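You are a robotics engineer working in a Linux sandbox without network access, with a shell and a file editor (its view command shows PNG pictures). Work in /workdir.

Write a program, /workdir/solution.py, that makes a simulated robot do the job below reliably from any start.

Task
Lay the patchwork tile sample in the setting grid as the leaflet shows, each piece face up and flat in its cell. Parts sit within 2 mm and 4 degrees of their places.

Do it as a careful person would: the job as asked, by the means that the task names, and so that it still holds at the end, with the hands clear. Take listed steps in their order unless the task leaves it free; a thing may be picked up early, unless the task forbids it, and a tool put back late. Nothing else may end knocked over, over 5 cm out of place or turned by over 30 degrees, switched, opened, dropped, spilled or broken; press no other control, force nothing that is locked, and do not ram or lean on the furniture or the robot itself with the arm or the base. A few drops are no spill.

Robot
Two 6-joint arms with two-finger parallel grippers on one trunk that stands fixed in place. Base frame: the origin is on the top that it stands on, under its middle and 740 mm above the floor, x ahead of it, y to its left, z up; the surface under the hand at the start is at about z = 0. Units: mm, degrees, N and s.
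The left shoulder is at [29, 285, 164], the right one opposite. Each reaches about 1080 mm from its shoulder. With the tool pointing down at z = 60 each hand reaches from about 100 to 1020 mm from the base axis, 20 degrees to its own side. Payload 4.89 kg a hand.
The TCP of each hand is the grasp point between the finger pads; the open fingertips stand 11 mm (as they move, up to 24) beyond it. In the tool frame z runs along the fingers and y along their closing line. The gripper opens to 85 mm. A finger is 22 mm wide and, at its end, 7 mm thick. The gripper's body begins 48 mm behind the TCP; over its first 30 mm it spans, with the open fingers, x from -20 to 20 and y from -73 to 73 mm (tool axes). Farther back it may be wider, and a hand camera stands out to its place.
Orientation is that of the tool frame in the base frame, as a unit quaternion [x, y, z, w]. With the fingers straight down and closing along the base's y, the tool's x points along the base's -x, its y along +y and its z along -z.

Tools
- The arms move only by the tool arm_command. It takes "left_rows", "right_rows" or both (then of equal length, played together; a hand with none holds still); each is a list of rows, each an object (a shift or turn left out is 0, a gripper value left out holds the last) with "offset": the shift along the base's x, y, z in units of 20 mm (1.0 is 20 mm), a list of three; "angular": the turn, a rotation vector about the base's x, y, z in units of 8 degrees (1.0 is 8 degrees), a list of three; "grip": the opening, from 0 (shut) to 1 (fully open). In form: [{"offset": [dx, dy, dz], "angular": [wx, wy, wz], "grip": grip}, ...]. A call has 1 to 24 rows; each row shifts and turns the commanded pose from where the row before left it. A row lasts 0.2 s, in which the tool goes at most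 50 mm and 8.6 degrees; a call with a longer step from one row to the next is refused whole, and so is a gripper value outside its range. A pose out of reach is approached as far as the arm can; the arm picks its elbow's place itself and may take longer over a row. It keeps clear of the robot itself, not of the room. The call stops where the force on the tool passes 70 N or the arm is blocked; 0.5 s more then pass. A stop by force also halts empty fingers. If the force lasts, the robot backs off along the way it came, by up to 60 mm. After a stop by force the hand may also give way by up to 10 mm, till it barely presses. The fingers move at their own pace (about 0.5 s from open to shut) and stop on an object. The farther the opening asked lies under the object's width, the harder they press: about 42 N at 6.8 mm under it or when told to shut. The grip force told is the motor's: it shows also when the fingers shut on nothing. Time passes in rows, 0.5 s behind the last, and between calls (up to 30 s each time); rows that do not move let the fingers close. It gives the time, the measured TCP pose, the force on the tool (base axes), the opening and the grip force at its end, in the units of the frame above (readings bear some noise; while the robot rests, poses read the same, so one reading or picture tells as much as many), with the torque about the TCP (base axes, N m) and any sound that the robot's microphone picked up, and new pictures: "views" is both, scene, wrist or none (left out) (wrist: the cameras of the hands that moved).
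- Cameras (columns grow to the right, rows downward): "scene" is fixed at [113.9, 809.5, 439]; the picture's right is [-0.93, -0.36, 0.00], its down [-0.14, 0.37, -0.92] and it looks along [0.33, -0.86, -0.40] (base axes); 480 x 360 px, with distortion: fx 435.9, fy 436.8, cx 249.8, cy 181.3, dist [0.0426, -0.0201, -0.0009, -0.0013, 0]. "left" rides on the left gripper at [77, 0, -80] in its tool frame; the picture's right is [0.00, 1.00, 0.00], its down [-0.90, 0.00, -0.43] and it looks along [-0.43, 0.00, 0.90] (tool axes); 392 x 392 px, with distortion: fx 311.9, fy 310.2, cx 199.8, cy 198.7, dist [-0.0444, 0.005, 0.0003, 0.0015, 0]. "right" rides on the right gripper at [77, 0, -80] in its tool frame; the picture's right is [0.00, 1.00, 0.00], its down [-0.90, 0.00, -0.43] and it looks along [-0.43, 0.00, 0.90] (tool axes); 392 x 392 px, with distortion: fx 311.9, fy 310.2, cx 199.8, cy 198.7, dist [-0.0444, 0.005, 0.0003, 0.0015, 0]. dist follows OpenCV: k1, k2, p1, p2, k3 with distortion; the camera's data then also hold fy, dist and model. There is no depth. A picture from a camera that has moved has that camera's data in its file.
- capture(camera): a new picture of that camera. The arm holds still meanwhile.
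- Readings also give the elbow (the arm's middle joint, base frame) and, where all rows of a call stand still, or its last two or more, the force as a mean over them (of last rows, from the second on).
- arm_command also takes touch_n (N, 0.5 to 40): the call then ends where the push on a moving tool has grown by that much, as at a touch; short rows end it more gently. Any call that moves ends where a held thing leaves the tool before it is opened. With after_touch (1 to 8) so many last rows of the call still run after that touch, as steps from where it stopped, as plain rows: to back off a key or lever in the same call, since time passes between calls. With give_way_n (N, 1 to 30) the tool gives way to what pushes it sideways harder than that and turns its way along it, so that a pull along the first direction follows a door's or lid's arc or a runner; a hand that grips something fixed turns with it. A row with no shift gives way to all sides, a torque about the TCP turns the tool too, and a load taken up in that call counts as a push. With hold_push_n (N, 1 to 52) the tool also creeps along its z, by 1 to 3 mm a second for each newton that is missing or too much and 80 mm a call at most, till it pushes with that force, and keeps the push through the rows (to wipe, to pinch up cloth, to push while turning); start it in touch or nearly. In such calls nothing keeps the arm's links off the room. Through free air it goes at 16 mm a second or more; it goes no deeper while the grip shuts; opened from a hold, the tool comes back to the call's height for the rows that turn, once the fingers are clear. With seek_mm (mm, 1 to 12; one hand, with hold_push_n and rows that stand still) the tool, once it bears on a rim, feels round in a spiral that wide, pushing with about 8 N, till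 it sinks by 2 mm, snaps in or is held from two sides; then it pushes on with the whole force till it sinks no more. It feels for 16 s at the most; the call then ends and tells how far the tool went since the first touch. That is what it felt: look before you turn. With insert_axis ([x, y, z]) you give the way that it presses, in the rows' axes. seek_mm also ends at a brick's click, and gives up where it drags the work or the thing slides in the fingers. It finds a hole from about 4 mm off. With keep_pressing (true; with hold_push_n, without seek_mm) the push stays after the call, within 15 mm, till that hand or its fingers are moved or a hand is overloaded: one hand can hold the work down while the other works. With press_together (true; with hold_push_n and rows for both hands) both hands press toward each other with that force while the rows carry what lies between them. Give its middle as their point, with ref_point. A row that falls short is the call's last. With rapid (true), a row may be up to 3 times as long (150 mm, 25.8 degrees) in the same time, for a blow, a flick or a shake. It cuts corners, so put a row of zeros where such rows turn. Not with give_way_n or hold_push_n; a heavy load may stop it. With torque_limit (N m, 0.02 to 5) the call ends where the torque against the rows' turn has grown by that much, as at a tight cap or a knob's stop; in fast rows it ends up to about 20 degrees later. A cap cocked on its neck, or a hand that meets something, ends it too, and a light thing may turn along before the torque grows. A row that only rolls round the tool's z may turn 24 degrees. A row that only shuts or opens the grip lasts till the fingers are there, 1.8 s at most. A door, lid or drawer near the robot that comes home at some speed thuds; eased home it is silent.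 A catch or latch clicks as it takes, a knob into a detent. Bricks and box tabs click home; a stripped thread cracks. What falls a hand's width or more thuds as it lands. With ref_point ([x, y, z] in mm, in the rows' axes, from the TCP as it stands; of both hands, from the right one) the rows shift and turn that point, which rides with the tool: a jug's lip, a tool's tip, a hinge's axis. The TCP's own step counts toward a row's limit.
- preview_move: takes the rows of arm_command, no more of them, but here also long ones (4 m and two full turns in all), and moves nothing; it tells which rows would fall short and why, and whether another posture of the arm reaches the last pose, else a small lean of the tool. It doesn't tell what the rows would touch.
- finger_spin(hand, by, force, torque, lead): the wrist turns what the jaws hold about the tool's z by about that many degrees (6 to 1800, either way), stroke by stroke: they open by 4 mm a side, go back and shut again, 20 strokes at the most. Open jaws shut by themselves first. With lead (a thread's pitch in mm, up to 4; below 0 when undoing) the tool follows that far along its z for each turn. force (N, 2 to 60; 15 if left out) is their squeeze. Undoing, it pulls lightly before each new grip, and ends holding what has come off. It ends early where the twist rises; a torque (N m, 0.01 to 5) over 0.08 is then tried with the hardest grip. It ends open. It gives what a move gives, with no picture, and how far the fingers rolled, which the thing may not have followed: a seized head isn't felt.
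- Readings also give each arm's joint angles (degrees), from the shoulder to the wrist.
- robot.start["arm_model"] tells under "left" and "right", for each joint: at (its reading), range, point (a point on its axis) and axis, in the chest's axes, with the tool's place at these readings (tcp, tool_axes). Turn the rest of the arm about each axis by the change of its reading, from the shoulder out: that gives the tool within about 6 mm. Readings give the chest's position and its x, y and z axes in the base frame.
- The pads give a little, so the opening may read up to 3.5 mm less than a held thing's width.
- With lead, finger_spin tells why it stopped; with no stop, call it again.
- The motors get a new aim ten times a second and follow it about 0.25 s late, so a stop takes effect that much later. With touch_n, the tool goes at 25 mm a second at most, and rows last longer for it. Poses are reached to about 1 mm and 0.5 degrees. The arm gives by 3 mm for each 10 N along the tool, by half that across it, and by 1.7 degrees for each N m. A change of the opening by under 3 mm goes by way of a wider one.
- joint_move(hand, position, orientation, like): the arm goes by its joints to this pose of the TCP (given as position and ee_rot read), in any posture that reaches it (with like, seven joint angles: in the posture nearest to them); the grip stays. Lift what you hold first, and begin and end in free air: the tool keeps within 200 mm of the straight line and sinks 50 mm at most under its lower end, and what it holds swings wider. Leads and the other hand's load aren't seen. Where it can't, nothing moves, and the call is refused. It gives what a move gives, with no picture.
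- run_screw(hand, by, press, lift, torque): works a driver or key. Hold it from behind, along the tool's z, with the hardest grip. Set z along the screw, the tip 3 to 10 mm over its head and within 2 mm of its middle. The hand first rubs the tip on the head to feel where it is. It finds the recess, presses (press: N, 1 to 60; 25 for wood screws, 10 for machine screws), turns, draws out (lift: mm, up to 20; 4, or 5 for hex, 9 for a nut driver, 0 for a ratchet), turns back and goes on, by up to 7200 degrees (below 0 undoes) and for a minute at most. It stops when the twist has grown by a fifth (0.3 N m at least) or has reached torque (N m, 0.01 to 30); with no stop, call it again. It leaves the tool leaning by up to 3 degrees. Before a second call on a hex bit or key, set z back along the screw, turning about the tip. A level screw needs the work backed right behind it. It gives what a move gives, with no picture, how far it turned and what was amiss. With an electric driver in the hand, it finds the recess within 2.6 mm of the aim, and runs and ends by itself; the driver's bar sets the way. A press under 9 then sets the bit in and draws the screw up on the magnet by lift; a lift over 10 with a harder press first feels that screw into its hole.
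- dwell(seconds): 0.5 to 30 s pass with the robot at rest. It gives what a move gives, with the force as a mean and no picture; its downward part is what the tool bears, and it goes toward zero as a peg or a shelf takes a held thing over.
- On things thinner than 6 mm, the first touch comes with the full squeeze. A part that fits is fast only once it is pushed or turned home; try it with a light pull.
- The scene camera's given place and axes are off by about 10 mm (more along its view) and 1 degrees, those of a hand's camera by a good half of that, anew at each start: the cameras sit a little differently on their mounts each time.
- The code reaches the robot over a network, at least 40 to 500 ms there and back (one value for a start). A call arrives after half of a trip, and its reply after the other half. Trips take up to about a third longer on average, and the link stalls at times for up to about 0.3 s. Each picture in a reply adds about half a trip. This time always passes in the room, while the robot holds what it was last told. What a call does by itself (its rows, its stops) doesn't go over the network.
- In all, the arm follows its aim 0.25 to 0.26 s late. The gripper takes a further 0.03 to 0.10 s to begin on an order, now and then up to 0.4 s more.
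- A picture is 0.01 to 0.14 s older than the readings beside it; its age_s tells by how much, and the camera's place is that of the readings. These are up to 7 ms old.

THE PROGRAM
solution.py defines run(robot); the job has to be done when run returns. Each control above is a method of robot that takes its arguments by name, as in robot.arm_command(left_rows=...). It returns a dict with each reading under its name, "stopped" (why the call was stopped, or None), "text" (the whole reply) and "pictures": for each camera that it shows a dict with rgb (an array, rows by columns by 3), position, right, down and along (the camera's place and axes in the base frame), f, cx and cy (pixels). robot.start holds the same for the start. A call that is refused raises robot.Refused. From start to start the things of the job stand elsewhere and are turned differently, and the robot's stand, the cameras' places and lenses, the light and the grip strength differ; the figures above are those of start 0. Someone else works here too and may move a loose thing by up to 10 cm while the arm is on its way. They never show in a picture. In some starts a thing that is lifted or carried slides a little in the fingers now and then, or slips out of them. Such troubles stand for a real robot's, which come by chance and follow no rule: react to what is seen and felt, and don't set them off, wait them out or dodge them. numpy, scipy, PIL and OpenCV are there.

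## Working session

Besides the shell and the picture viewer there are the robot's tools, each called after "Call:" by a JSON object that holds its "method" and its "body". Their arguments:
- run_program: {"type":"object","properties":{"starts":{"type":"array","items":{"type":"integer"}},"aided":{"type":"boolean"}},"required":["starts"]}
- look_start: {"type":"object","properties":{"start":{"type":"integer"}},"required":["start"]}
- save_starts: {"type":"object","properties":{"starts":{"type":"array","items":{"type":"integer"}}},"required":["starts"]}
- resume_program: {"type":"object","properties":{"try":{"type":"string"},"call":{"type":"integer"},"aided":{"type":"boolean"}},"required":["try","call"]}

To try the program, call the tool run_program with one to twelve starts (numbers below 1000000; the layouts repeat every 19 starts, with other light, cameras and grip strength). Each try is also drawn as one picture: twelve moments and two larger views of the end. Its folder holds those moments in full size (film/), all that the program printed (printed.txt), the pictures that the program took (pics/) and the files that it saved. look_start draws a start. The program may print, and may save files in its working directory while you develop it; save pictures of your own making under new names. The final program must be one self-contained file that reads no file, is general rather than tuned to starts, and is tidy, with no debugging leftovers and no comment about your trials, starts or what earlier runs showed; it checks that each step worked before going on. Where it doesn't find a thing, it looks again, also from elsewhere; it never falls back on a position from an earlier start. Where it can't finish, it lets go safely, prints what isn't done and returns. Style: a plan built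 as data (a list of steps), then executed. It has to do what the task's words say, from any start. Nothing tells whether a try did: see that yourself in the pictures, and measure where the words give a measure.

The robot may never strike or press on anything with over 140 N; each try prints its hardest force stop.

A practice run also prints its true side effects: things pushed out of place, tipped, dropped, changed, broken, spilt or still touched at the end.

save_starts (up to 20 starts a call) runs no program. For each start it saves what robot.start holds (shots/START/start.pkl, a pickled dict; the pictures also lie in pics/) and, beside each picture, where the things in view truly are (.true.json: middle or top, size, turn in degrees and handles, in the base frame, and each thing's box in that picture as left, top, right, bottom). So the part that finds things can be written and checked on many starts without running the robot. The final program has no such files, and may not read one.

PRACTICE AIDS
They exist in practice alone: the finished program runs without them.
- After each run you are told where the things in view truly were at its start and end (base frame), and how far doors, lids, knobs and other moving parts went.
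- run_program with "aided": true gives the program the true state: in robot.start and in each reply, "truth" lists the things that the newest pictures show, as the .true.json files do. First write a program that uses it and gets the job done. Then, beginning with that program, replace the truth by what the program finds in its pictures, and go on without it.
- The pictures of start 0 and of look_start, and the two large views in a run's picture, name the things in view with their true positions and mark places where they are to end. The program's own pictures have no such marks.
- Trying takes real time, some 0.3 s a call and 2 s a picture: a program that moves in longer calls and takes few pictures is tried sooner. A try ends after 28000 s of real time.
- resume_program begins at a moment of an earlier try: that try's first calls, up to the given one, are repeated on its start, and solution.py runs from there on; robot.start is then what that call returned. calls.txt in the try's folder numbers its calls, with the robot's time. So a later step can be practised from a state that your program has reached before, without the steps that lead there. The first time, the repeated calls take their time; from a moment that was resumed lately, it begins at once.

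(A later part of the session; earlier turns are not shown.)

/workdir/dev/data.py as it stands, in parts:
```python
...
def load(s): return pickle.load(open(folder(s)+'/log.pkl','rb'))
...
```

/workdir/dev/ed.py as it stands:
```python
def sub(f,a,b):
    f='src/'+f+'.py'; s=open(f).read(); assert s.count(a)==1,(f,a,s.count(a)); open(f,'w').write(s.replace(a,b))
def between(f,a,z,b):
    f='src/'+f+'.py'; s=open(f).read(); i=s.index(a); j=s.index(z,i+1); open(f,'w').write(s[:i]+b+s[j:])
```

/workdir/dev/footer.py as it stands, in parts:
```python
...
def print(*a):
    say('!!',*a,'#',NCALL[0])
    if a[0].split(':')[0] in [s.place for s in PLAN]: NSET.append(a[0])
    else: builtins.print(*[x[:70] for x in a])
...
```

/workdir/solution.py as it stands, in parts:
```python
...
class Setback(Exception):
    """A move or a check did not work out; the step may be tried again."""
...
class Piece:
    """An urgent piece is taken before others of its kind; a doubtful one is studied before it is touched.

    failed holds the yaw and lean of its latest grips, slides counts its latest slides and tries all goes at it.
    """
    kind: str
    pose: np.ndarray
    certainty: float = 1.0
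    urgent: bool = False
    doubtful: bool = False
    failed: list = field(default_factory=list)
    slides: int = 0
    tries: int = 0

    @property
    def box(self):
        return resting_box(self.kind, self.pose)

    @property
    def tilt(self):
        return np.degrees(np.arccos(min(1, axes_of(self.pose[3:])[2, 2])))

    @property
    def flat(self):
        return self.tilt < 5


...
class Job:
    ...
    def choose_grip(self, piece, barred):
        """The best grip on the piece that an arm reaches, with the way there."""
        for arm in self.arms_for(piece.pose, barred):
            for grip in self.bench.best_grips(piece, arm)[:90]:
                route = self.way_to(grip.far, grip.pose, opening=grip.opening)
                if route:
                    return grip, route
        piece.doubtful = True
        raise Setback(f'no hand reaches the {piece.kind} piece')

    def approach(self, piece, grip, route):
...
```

```bash
cd /workdir && cat src/b_arm.py; cat dev/build.sh; ls; ls runs | tail -12
```

```text
# ------------------------------------------------------------------ arms

def raised(pose, height):
    return pose + np.r_[0, 0, height, 0, 0, 0]


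def backed(pose, distance):
    """The tool pose drawn back along the fingers."""
    return pose - np.r_[distance * tool_axes(*pose[3:])[:, 2], 0, 0, 0]


def backed_to(pose, height):
    return backed(pose, max(0, height - pose[2]) / max(0.5, -tool_axes(*pose[3:])[2, 2]))


def camera_at(place, yaw, lean):
    """The tool pose that puts its camera at this place."""
    return np.r_[place - tool_axes(yaw, lean) @ CAMERA_IN_TOOL, yaw, lean, 0]


def along(poses, stride, swing):
    """Poses on the straight legs through the given ones, at most stride and swing apart."""
    legs = np.diff(poses, axis=0)
    lengths = np.maximum(np.linalg.norm(legs[:, :3], axis=1) / stride, np.abs(legs[:, 3:]).sum(1) / swing)
    counts = np.maximum(1, np.ceil(lengths)).astype(int)
    return np.vstack([start + np.outer(np.arange(1, count + 1) / count, leg)
                      for start, leg, count in zip(poses, legs, counts)])


class Arm:
    """One arm. A tool pose is [x, y, z, yaw, lean, roll]; aim is the pose last commanded."""

    def __init__(self, robot, name):
        self.robot, self.name = robot, name
        self.side = 1 if name == 'left' else -1
        self.base = np.array(robot.start['arm_model'][name]['point'][0][:2])
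        self.mount, self.bias, self.wood = np.zeros(6), np.zeros(3), None
        self.rest = np.r_[400, 555 * self.side, 265, 0, 0, 0]
        self.first_views, self.overhead = {}, None
        self.aim = np.zeros(6)
        self.read(robot.start)
        self.aim = self.pose.copy()

    def read(self, reply):
        axes = Rotation.from_quat(reply[self.name + '_ee_rot']).as_matrix()
        self.pose = np.r_[reply[self.name + '_position'], angles_of(axes @ TOOL_DOWN)]
        self.pose[3] = self.aim[3] + wrap(self.pose[3] - self.aim[3])
        self.opening = reply[self.name + '_grip_width']
        self.stopped = reply.get('stopped')

    def rows(self, poses, opening=None):
        poses = np.vstack([self.aim, poses])
        turns = Rotation.from_euler('ZYX', poses[:, 3:], degrees=True)
        grip = {} if opening is None else {'grip': float(np.clip(opening / FULL_OPENING, 0, 1))}
        return [{'offset': (shift / 20).tolist(), 'angular': (turn / 8).tolist(), **grip} for shift, turn
                in zip(np.diff(poses[:, :3], axis=0), (turns[1:] * turns[:-1].inv()).as_rotvec(degrees=True))]

    def play(self, poses, opening=None, **options):
        """Runs through the poses, one a row; tells whether the tool got to the last of them."""
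        for first in range(0, len(poses), 24):
            part = poses[first:first + 24]
            reply = self.robot.arm_command(**{self.name + '_rows': self.rows(part, opening)}, **options)
            self.aim[3] = (self.aim[3] + part[-1, 3]) / 2
            self.read(reply)
            miss = self.pose - part[-1]
            if self.stopped or np.linalg.norm(miss[:3]) > 8 or np.abs(miss[3:]).max() > 2:
                self.aim = self.pose.copy()
                return False
            self.aim = part[-1] + 0.25 * miss
        return True

    def go(self, *poses, opening=None, **options):
        """Moves along straight legs through the poses, easing into the last one."""
        path = np.vstack([self.aim, along(np.vstack([self.aim, *poses]), 40, 8)])
        tail = path[-2] + np.outer([0.45, 0.73, 0.89, 0.97, 1], path[-1] - path[-2])
        return self.play(np.vstack([path[1:-1], tail]), opening, **options)

    def settle(self, pose, within, tries=8):
        """Nudges the tool until it reads within a little of the pose."""
        for _ in range(tries):
            miss = pose - self.pose
            if np.linalg.norm(miss[:3]) < within or not self.play(self.aim + np.outer([0.3, 0.5, 0.6], miss)):
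                break

    def touch_down(self, depth):
        """Lowers the tool by up to depth; tells whether it met something on the way."""
        return not self.play(along(np.array([self.aim, raised(self.aim, -depth)]), 1.5, 8), touch_n=2.5)

    def grip(self, opening):
        self.play(self.aim[None].copy(), opening)

    def reaches(self, route, onward, opening):
        """Asks the robot whether it can follow the route and, in finer steps, the poses onward from its end."""
        fine = along(np.vstack([route[-1], *onward]), 12, 30) if onward else np.empty((0, 6))
        for stride in (40, 80, 160, 320):
            poses = np.vstack([along(np.vstack([self.aim, *route]), stride, stride / 2), fine])
            if len(poses) <= 24:
                reply = self.robot.preview_move(**{self.name + '_rows': self.rows(poses, opening)})
                return 'every row is in reach' in reply['text']
        return False

    def arc(self, start, end):
        """Poses that lead from start to end round the arm's base."""
        angles = np.array([self.heading(start), self.heading(end)])
        radii = np.linalg.norm([start[:2] - self.base, end[:2] - self.base], axis=1)
        shares = np.linspace(0, 1, 3 + int(abs(angles[1] - angles[0]) / 40))[1:-1]
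        return [np.r_[self.base + max(330, radii @ [1 - share, share]) * turn_z(angles @ [1 - share, share])[:2, 0],
                      (start + share * (end - start))[2:]] for share in shares]

    def heading(self, place):
        return np.degrees(np.arctan2(*(place[:2] - self.base)[::-1]))

    def twist(self, pose):
        """How far the last joint is turned at a tool pose; infinite where the wrist is too near the arm's base."""
        wrist = backed(pose, WRIST_LENGTH)
        radius = np.linalg.norm(wrist[:2] - self.base)
        if radius < 240:
            return np.inf
        return abs(pose[3] - self.heading(wrist) - self.side * np.degrees(np.arcsin(WRIST_OFFSET / radius)))

    def look(self, margin=0):
        """A view from the hand's camera that counts this much of each finger as part of the scene."""
        picture = self.robot.capture(camera=self.name)['pictures'][self.name]
        picture = {**picture, 'position': picture['position'] + self.bias}
        return View(picture, self.mount, self.opening + 2 * margin, self.wood)

#!/bin/bash
cd /workdir; cat src/a_base.py src/a2_find.py src/b_arm.py src/c_bench.py src/d_job.py > solution.py
[ "$1" = dev ] && cat dev/footer.py >> solution.py
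python3 -m py_compile solution.py && wc -l solution.py
__pycache__
dev
pics
runs
shots
solution.py
src
src_019
src_022
src_023
src_024
src_029
start0
tmp
029_start11
029_start12
029_start18
029_start2
029_start3
029_start8
030_start0
030_start11
030_start15
030_start18
030_start4
030_start6
```

```bash
cd /workdir && ls runs/030_start18 | head -20; cat dev/footer.py; grep -n "" runs/030_start18/trace.txt | sed -n 1,5p; wc -l runs/030_start18/*.txt; grep -n "no hand" runs/030_start18/trace.txt | head -3
```

```text
calls.txt
film
film.png
log.pkl
pics
printed.txt
solution.py
trace.txt


# ======== dev instrumentation
import pickle, time, traceback, builtins
np.set_printoptions(precision=1,suppress=True,linewidth=220)
LOG=[]; TXT=[]; TRUTH=[]; NSET=[]; JOB=[]; NCALL=[0]
def say(*a): TXT.append(' '.join(map(str,a)))
def print(*a):
    say('!!',*a,'#',NCALL[0])
    if a[0].split(':')[0] in [s.place for s in PLAN]: NSET.append(a[0])
    else: builtins.print(*[x[:70] for x in a])
def _wrap(cls,name,after):
    f=getattr(cls,name)
    def g(self,*a,**k):
        r=f(self,*a,**k); after(self,r,*a,**k); return r
    setattr(cls,name,g)
def _kind(t): return {'border':'strip'}.get(t['name'].split()[0],t['name'].split()[0])
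def _err(kind,pose):
    c=[t for t in TRUTH if _kind(t)==kind and 'centre' in t]
    if not c: return ''
    t=min(c,key=lambda t:np.linalg.norm(np.array(t['centre'])[:2]-pose[:2]))
    mid=pose[:3]-7*axes_of(pose[3:])[:,2]
    return 'err '+str(np.r_[mid-t['centre'],wrap(pose[3]-t['yaw'],90)] if 'yaw' in t else mid-t['centre'])+(f' TILT {t["tilt"]}' if t.get('tilt',0)>2 else '')
def _look(self,v,**k):
    v.n=len(LOG); LOG.append(dict(cam=self.name,pic=v.picture,mount=self.mount.copy(),wood=self.wood,opening=v.opening,pose=self.pose.copy(),truth=list(TRUTH),tag=[f.name for f in traceback.extract_stack()[-5:-2]]))
_wrap(Arm,'look',_look)
def _play(self,r,poses,opening=None,**k):
    if not r and k.get('touch_n')==4: say('  touched',poses[-1],self.pose,str(self.stopped)[:150])
    if not r and 'touch_n' not in k: say('  astray',self.name,poses[-1],self.pose,str(self.stopped)[:70])
    if 'hold_push_n' in k: say('  stir',poses[0],self.pose)
_wrap(Arm,'play',_play)
_wrap(Job,'__init__',lambda s,r,rb:JOB.append(s))
_wrap(Job,'calibrate',lambda s,r:say('cal',s.arm.name,s.arm.mount,s.arm.bias,np.round(s.bench.grid,2).tolist()))
_wrap(Job,'survey',lambda s,r:(say('leaflet',s.bench.leaflet,len(s.bench.loose),[(p.kind,*map(int,p.pose[:4]),round(float(p.certainty),1)) for p in s.bench.loose]),LOG.append(dict(tag=['bare'],bare=s.bench.bare.copy()))))
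_wrap(Job,'choose_grip',lambda s,r,p,b:say(' grip',p.kind,s.arm.name,r[0].pose,'turn',r[0].turn,'shift',r[0].shift,'open',round(r[0].opening),'sq',r[0].square,'room',round(r[0].room),'cost',round(r[0].cost,1),'legs',len(r[1]),'#',NCALL[0]))
_wrap(Job,'take',lambda s,r,p,b:say(' took',p.pose,round(float(p.certainty),2),'w',s.arm.opening,_err(p.kind,p.pose)))
_wrap(Job,'put_down',lambda s,r,*a:say(' set down',s.bench.loose[-1].pose,'tool',s.arm.aim[3:],'doubt',s.bench.loose[-1].doubtful))
def _study(s,r,p):
    say(' study',p.kind,r,p.pose,round(float(p.certainty),2),'pic',len(LOG)-1,_err(p.kind,p.pose))
    for l in LOG[-3:]:
        if 'study' in l['tag']: l['fit']=(p.kind,p.pose.copy(),'study')
_wrap(Job,'study',_study)
_wrap(Job,'drag',lambda s,r,p,sh:say(' drag',p.kind,sh))
_fg=follow_grid
def follow_grid(a,g,b):
    r=_fg(a,g,b); say(' grid pic',b.n,np.round(r[0]-g,2).tolist(),round(r[1],2)); return r
_wrap(Job,'touch',lambda s,r,p,*a:say(' touch',p.kind,r and round(r,1)))
_wrap(Job,'inspect',lambda s,r:say('INSPECT',[x.place for x in r]))
_wrap(Bench,'changes',lambda s,r,a,v,k:say('  changes pic',v.n,[(*map(int,p.pose[:4]),round(float(p.certainty),1)) for p in r]))
_wrap(Bench,'strangers',lambda s,r,v,*a:say('  strangers pic',v.n,[(*map(int,p.pose),round(float(p.certainty),1)) for p in r]))
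_wrap(Job,'feel_top',lambda s,r,*a:say(' top',round(r,2)))
_wrap(Job,'lay',lambda s,r,st:say('LAID',st.place,'t',round(time.time()-T0),'#',NCALL[0]))
_cert=certainty
def certainty(view,kind,pose,**k):
    r=_cert(view,kind,pose,**k); who=traceback.extract_stack(limit=2)[0].name
    if who in('confirm','put_in','seat'):
        say('   ',who,'pic',view.n,pose,round(float(r),2),*(('inhand',(pose[:3]-view.tool_place)@view.tool_axes) if who=='put_in' else ()),_err(kind,pose))
        LOG[view.n]['fit']=(kind,pose.copy(),who)
    return r
class _Spy:
    def __init__(self,r): self.r=r; self.start=r.start; self.Refused=r.Refused
    def __getattr__(self,n):
        def f(**k):
            NCALL[0]+=1
            r=getattr(self.r,n)(**k)
            if n=='capture': TRUTH[:]=r.get('truth') or []
            return r
        return f
def _verdict():
    j=JOB[0]
    if not TRUTH or j.bench.grid is None: return
    ALL=[]
    try:
        for dy in (-70,70):
            j.travel(camera_at(np.r_[j.bench.grid[:2]+[0,dy],215],0,CAMERA_SLANT),opening=85); j.arm.look(); ALL+=TRUTH
        j.park()
    except Setback: return
    bad=[];worst=np.zeros(3)
    for st in PLAN:
        c=j.bench.cell(st); T=[t for t in ALL if _kind(t)==st.kind and 'centre' in t]
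        t=min(T,key=lambda t:np.linalg.norm(np.array(t['centre'])[:2]-c[:2]),default=None)
        e=np.array([np.linalg.norm(np.array(t['centre'])[:2]-c[:2]),abs(t['centre'][2]-25),abs(wrap(t.get('yaw',0),90))+t.get('tilt',0)]) if t else np.full(3,99.)
        if (e>[1.9,0.6,3.5]).any(): bad.append((st.place,e))
        else: worst=np.maximum(worst,e)
    builtins.print('VERDICT',len(bad),'bad',[b[0] for b in bad[:2]],'worst',worst); say('VERDICT',bad,worst)
_run=run
def run(robot):
    global T0
    T0=time.time()
    try: _run(_Spy(robot)); _verdict()
    except Exception: say(traceback.format_exc()); raise
    finally:
        builtins.print(len(NSET),'setbacks')
        pickle.dump(LOG,open('log.pkl','wb')); open('trace.txt','w').write('\n'.join(TXT)+'\n')
1:cal left [ 5.8  0.1  4.9 -0.4  0.1 -0.4] [ 0.5  1.1 -0.7] [349.88, -55.02, 0.07]
2:cal right [ 2.6 -1.9 -3.4 -0.1  0.2 -0.1] [ 0.4 -0.3 -0. ] [349.85, -55.11, 0.1]
3:leaflet [555.7 -73.4  -1.4] 17 [('flower', 140, 272, 15, 76, 1.7), ('diamond', 116, 116, 17, 64, 1.7), ('star', 260, 316, 18, 78, 1.8), ('wheel', 343, 132, 18, -1, 1.7), ('flower', 267, 234, 19, -1, 1.7), ('star', 531, 332, 15, 7, 1.7), ('diamond', 420, 144, 19, 36, 1.8), ('wheel', 431, 234, 20, 0, 1.8), ('scroll', 607, 209, 14, 10, 1.5), ('corner', 175, -297, 16, 70, 1.9), ('corner', 113, -321, 17, 37, 1.5), ('corner', 274, -443, 17, 82, 1.9), ('strip', 381, -249, 18, 0, 1.9), ('strip', 381, -306, 18, 0, 2.0), ('corner', 232, -230, 16, 81, 1.4), ('strip', 380, -364, 17, 0, 2.0), ('strip', 381, -421, 18, 0, 2.0)]
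4: grip star left [261.5 316.   29.5 -11.9  10.    0. ] turn -90 shift 0 open 63 sq True room 14 cost 1.5 legs 1 # 88
5:    confirm pic 28 [261.5 316.1  21.   78.2   0.    0. ] 1.75 err [-0.5  0.1  1.   0.2]
 11994 runs/030_start18/calls.txt
     4 runs/030_start18/printed.txt
   177 runs/030_start18/trace.txt
 12175 total
60:!! near row, left: no hand reaches the flower piece # 659
63:!! near row, left: no hand reaches the flower piece # 1044
66:!! near row, left: no hand reaches the flower piece # 1429
```

```bash
cd /workdir && sed -n 1,140p src/a_base.py
```

```text
"""Lays the patchwork tile sample in the setting grid, in the order of the leaflet.

Lengths are in mm and angles in degrees, in the base frame. The pose of a box is
[x, y, z, yaw, pitch, roll] of the middle of its top face.
"""
from collections import namedtuple
from dataclasses import dataclass, field
from functools import cache

import cv2
import numpy as np
from scipy.optimize import least_squares
from scipy.spatial.transform import Rotation

# The leaflet's steps. A cell is the middle of a piece's place in the grid, x away from the robot and y to its
# left; turn is the direction of a strip's length.
Step = namedtuple('Step', 'place kind cell turn')
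PLAN = [
    Step('far row, left', 'star', (54, 54), 0),
    Step('far row, middle', 'flower', (54, 0), 0),
    Step('far row, right', 'diamond', (54, -54), 0),
    Step('middle row, left', 'diamond', (0, 54), 0),
    Step('centre', 'scroll', (0, 0), 0),
    Step('middle row, right', 'wheel', (0, -54), 0),
    Step('near row, left', 'flower', (-54, 54), 0),
    Step('near row, middle', 'wheel', (-54, 0), 0),
    Step('near row, right', 'star', (-54, -54), 0),
    Step('far border', 'strip', (95, 0), 90),
    Step('left border', 'strip', (0, 95), 0),
    Step('right border', 'strip', (0, -95), 0),
    Step('near border', 'strip', (-95, 0), 90),
    Step('far left corner', 'corner', (95, 95), 0),
    Step('far right corner', 'corner', (95, -95), 0),
    Step('near left corner', 'corner', (-95, 95), 0),
    Step('near right corner', 'corner', (-95, -95), 0),
]

# Grey levels of one eighth of each tile's face, whose pattern has the symmetry of a square.
PATTERNS = {
    'star': '445535899997322368999971148999987127999986269999766999865998753765412120011126',
    'flower': '778999986447458898667783458668899236589999355777893255557378864887556788875210',
    'diamond': '566887202789678861037898985004888973016888631378874468886788865887558656557789',
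    'scroll': '864432367764422123677423221246434342122258653213694345458555535233212110120422',
    'wheel': '223259975456002798643330376443333243334577234689984789986888864557864787665322',
}
THICKNESS = 14.0
SIZES = {**dict.fromkeys(PATTERNS, (50.0, 50.0, THICKNESS)),
         'strip': (158.0, 24.0, THICKNESS), 'corner': (24.0, 24.0, THICKNESS)}
TRAY_FLOOR, GRID_FLOOR, GRID_TOP = 6.0, 18.0, 23.0
GRID_INNER, GRID_OUTER = 108.0, 125.0
LAID_TOP, LOOSE_TOP = GRID_FLOOR + THICKNESS, TRAY_FLOOR / 2 + THICKNESS
LEAFLET_WIDTH, LEAFLET_HEIGHT, LEAFLET_DEPTH, LEAFLET_SLANT = 420.0, 265.0, 195.0, np.radians(27)

UP = np.array([0.0, 0.0, 1.0])
TOOL_DOWN = np.diag([-1.0, 1.0, -1.0])
CAMERA_SLANT = 25.5
CAMERA_IN_TOOL = np.array([77.0, 0.0, -80.0])
CAMERA_AXES = Rotation.from_euler('YZ', [-CAMERA_SLANT, 90], degrees=True).as_matrix()
FULL_OPENING = 85.0
WRIST_LENGTH, WRIST_OFFSET = 242.0, 134.0
# Balls (x, y, z, radius) in the tool frame that enclose the hand, its camera and the wrist.
HAND = np.array([(0, 42, 0, 20), (0, -42, 0, 20), (0, 50, -45, 25), (0, -50, -45, 25), (0, 0, -80, 45),
                 (0, 0, -130, 47), (0, 0, -185, 48), (0, 0, -242, 60), (77, 0, -92, 32)], float)
# The rail on the wall: its distance behind the middle of the grid, its height and its radius.
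RAIL = (384.0, 235.0, 10.0)
CARRY_HEIGHT, TRAVEL_HEIGHT = 68.0, 90.0
GRIP_DEPTH, SQUEEZE = 12.0, 5.0
PATIENCE = 10


class Setback(Exception):
    """A move or a check did not work out; the step may be tried again."""


# ------------------------------------------------------------------ geometry

def axes_of(angles):
    return Rotation.from_euler('ZYX', angles, degrees=True).as_matrix()


def angles_of(axes):
    return Rotation.from_matrix(axes).as_euler('ZYX', degrees=True)


def turn_z(yaw):
    cos, sin = np.cos(np.radians(yaw)), np.sin(np.radians(yaw))
    return np.array([[cos, -sin, 0.0], [sin, cos, 0.0], [0.0, 0.0, 1.0]])


def tool_axes(yaw, lean=0.0, roll=0.0):
    """Fingers down, turned by yaw; a lean above 0 points them back, under the camera."""
    return axes_of([yaw, lean, roll]) @ TOOL_DOWN


def wrap(angle, period=360.0):
    return (angle + period / 2) % period - period / 2


def finger_reach(opening):
    """How far the fingertips stand beyond the TCP."""
    return np.interp(opening, [0, 24, 40, 50, 60, 70, 85], [23.8, 23.9, 22.5, 21.1, 19.2, 16.5, 10.8])


def lattice(xs, ys):
    x, y = np.meshgrid(xs, ys, indexing='ij')
    return np.stack([x, y, 0 * x], -1)


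def search(score, start, spread, rounds, count=140):
    """Cross-entropy search for the vector near start that scores best."""
    random = np.random.default_rng(0)
    mean, cover = np.zeros(len(start)), np.eye(len(start))
    for _ in range(rounds):
        trials = random.multivariate_normal(mean, cover, count)
        elite = trials[np.argsort(-score(start + trials * spread))[:count // 7]]
        mean, cover = elite.mean(0), 0.75 * np.cov(elite.T) + 0.25 * cover
    best = start + mean * spread
    return best, float(score(best[None])[0])


# ------------------------------------------------------------------ pictures

def sample(image, uv):
    flat = np.asarray(uv, np.float32).reshape(-1, 2)
    count = len(flat)
    flat = np.resize(flat, (-(-count // 1024), 1024, 2))
    out = cv2.remap(image, flat, None, cv2.INTER_LINEAR, borderMode=cv2.BORDER_CONSTANT)
    return out.reshape((-1,) + image.shape[2:])[:count].reshape(uv.shape[:-1] + image.shape[2:])


class View:
    """A picture of a hand camera; mount holds the shift and turn that correct its given pose."""

    def __init__(self, picture, mount, opening=FULL_OPENING, wood=None):
        self.picture, self.opening, self.wood = picture, opening, wood
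        self.rgb = np.asarray(picture['rgb'], np.float32)
        given = np.array([picture['right'], picture['down'], picture['along']]).T
        self.tool_axes = Rotation.from_matrix(given).as_matrix() @ CAMERA_AXES.T
        self.tool_place = np.array(picture['position'], float) - self.tool_axes @ CAMERA_IN_TOOL
        self.images = {}
```

```bash
cd /workdir && sed -n 46,66p runs/030_start18/trace.txt | cut -c1-220; sed -n 236,280p runs/030_start18/calls.txt | cut -c1-260; python3 - <<'E'
import pickle
s=pickle.load(open('shots/0/start.pkl','rb')) if __import__('os').path.exists('shots/0/start.pkl') else None
print(s and s['arm_model'])
E
```

```text
    confirm pic 49 [343.4 133.1  20.9  -1.6   0.    0. ] 1.73 err [-0.6  0.1  0.9  0.4]
 took [343.9 133.1  20.   -1.7   0.    0. ] 1.73 w 50.0 err [-0.1  0.1  0.   0.3]
    put_in pic 50 [ 350.3 -109.1   54.5  -90.1   -0.5   -0. ] 1.63 inhand [0.2 0.2 9.7] err [ 0.3 -0.1  0.5 -0.1]
    seat pic 51 [ 350.1 -109.4   31.9    0.5    0.     0. ] 1.76 err [ 0.1 -0.4 -0.1  0.5]
 top 32.1
LAID middle row, right t 491 # 232
 grip flower left [ 140.   270.4   27.1 -103.7   30.     0. ] turn -180 shift 0 open 63 sq False room 151 cost 14.7 legs 2 # 239
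    confirm pic 52 [140.5 273.4  15.5  76.4   0.    0. ] 1.74 err [-0.5 -0.6  1.5  0.4]
    confirm pic 53 [140.6 273.5  15.6  76.4   0.    0. ] -0.02 err [ 75.6 -64.5   1.6   0.4]
!! near row, left: the flower piece is not where it was # 243
 grid pic 54 [0.02, 0.05, -0.03] 0.94
  strangers pic 55 [(64, 337, 15, 76, 0, 0, 1.4)]
 study flower True [ 64.7 337.9  14.5  75.8   0.7  -1.2] 1.41 pic 58 err [-0.2 -0.2  0.5 -0.2]
 touch flower None
!! near row, left: no hand reaches the flower piece # 659
 grid pic 59 [0.03, -0.12, 0.01] 0.95
 study flower True [ 64.7 337.8  14.6  76.2   1.1  -0.6] 1.41 pic 62 err [-0.3 -0.4  0.6  0.2]
!! near row, left: no hand reaches the flower piece # 1044
 grid pic 63 [-0.06, -0.04, 0.01] 0.94
 study flower True [ 64.6 338.1  14.3  76.2   0.8  -0.3] 1.41 pic 66 err [-0.4  0.   0.3  0.2]
!! near row, left: no hand reaches the flower piece # 1429
236 410.5 s preview_move
237 410.9 s preview_move
238 411.3 s preview_move
239 411.7 s preview_move
240 415.6 s arm_command
241 415.9 s capture
242 418.7 s arm_command
243 419.1 s capture
244 420.4 s preview_move
245 422.3 s arm_command
246 422.7 s preview_move
247 427.1 s arm_command
248 427.5 s capture
249 429.5 s preview_move
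250 434.0 s arm_command
251 434.4 s capture
252 435.2 s preview_move
253 435.6 s preview_move
254 435.9 s preview_move
255 436.3 s preview_move
256 436.7 s preview_move
257 437.1 s preview_move
258 437.5 s preview_move
259 437.8 s preview_move
260 438.2 s preview_move
261 438.6 s preview_move
262 439.0 s preview_move
263 439.4 s preview_move
264 439.7 s preview_move
265 440.1 s preview_move
266 440.4 s preview_move
267 440.8 s preview_move
268 443.7 s arm_command
269 444.1 s capture
270 444.7 s preview_move
271 448.5 s arm_command
272 448.9 s capture
273 449.5 s preview_move
274 453.0 s arm_command
275 453.4 s capture
276 461.0 s preview_move
277 466.7 s arm_command
278 467.1 s preview_move
279 467.5 s preview_move
280 468.1 s preview_move
{'left': {'at': [12.83, 4.9, 0.0, 99.63, 104.54, 89.99, 12.83], 'range': [[-170.0, 170.0], [-95.0, 112.0], [0.0, 0.0], [2.0, 164.0], [-66.0, 273.0], [-170.0, 170.0], [-175.0, 175.0]], 'point': [[60.0, 420.0, 0.0], [29.3, 285.4, 0.0], [29.3, 285.4, 0.0], [93.8, 405.1, 423.5], [463.8, 320.8, 325.1], [435.6, 197.0, 325.1], [533.1, 174.8, 225.1]], 'axis': [[0.0, 0.0, -1.0], [0.2221, 0.975, 0.0], [0.0, 0.0, 0.0], [0.2221, 0.975, 0.0], [-0.2221, -0.975, 0.0], [0.975, -0.2221, 0.0001], [0.0, 0.0001, 1.0]], 'slides': [False, False, False, False, False, False, False], 'tcp': [533.1, 174.8, 83.1], 'tool_axes': [[-1.0, 0.0001, 0.0], [0.0001, 1.0, -0.0001], [0.0, -0.0001, -1.0]]}, 'right': {'at': [-12.48, 6.84, 0.0, 96.82, 103.66, 90.0, -12.48], 'range': [[-170.0, 170.0], [-95.0, 112.0], [0.0, 0.0], [2.0, 164.0], [-66.0, 273.0], [-170.0, 170.0], [-175.0, 175.0]], 'point': [[60.0, -420.0, 0.0], [89.8, -285.3, 0.0], [89.8, -285.3, 0.0], [110.9, -424.1, 422.0], [482.8, -506.4, 329.4], [510.3, -382.4, 329.4], [607.9, -404.1, 229.4]], 'axis': [[0.0, 0.0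, 1.0], [0.2162, 0.9764, 0.0], [0.0, 0.0, 0.0], [0.2162, 0.9764, 0.0], [-0.2162, -0.9764, 0.0], [-0.9764, 0.2162, 0.0], [0.0, 0.0, -1.0]], 'slides': [False, False, False, False, False, False, False], 'tcp': [607.9, -404.0, 87.4], 'tool_axes': [[-1.0, 0.0, 0.0], [0.0, 1.0, 0.0], [0.0, 0.0, -1.0]]}}
```

View /workdir/runs/030_start18/film.png

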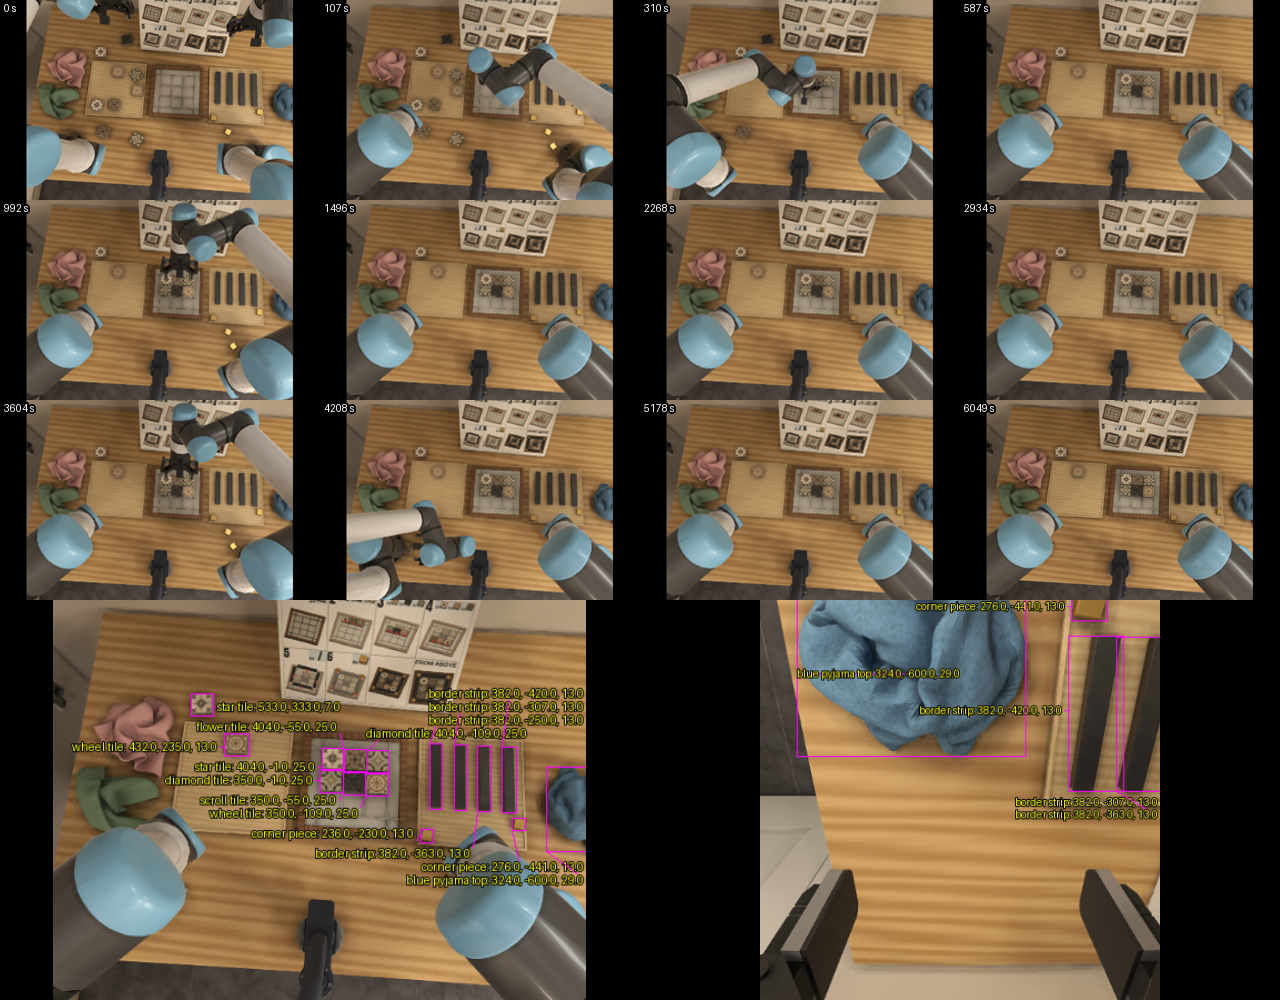

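```bash
cd /workdir && grep -c "no hand reaches" runs/*/trace.txt | grep -v ":0"; python3 - <<'E'
import sys; sys.path.insert(0,'dev')
from ed import *
sub('c_bench','''    failed holds the yaw and lean of its latest grips, slides counts its latest slides and tries all goes at it.
''','''    failed holds the yaw and lean of its latest grips, slides counts its latest slides, tries all goes at it and
    refusals those in which no hand reached it.
''')
sub('c_bench','''    tries: int = 0
''','''    tries: int = 0
    refusals: int = 0
''')
sub('d_job','''        piece.doubtful = True
        raise Setback(f'no hand reaches the {piece.kind} piece')
''','''        piece.doubtful, piece.refusals = True, piece.refusals + 1
        raise (Setback if piece.refusals < 3 else LookupError)(f'no hand reaches the {piece.kind} piece')
''')
E
dev/build.sh; awk 'length>120' solution.py | wc -l; grep -nE "open\(|pickle|print\(|start[0-9]|trial|earlier" solution.py
```

```text
runs/030_start18/trace.txt:30
1780 solution.py
0
114:        trials = random.multivariate_normal(mean, cover, count)
115:        elite = trials[np.argsort(-score(start + trials * spread))[:count // 7]]
176:    def footprint(self, z):
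333:        shift, score = search(lambda trials: likeness(start + trials @ steps) - 0.008 * (trials ** 2).sum(1),
342:    centre, distance = view.footprint(GRID_FLOOR)
380:    trials = start + np.array([(x, y, yaw) for x in shifts for y in shifts for yaw in range(-14, 15, 2)])
381:    grid = trials[np.concatenate([score(part, 2) for part in np.array_split(trials, 20)]).argmax()]
442:    centre, distance = view.footprint(z)
456:    blur = 0.5 * FACE_STEP * view.picture['f'] / view.footprint(z)[1]
470:    colour = np.log(view.smooth(0.6 * step * view.picture['f'] / view.footprint(z)[1]) + 12)
699:    trials = np.array([(x, y, yaw) for x in range(130, 280, 8) for y in range(-150, 151, 12)
701:    return search(score, trials[score(trials, 7.0).argmax()], np.array([4, 8, 1.5]), 8)
1748:                print(f'{name}: {setback}')
1765:                print(f'Clearing the hands: {setback}')
1777:        print(f'Stopped: {reason}.')
1780:    print('Not done: ' + '; '.join(left) if left else 'All pieces are laid.')
```

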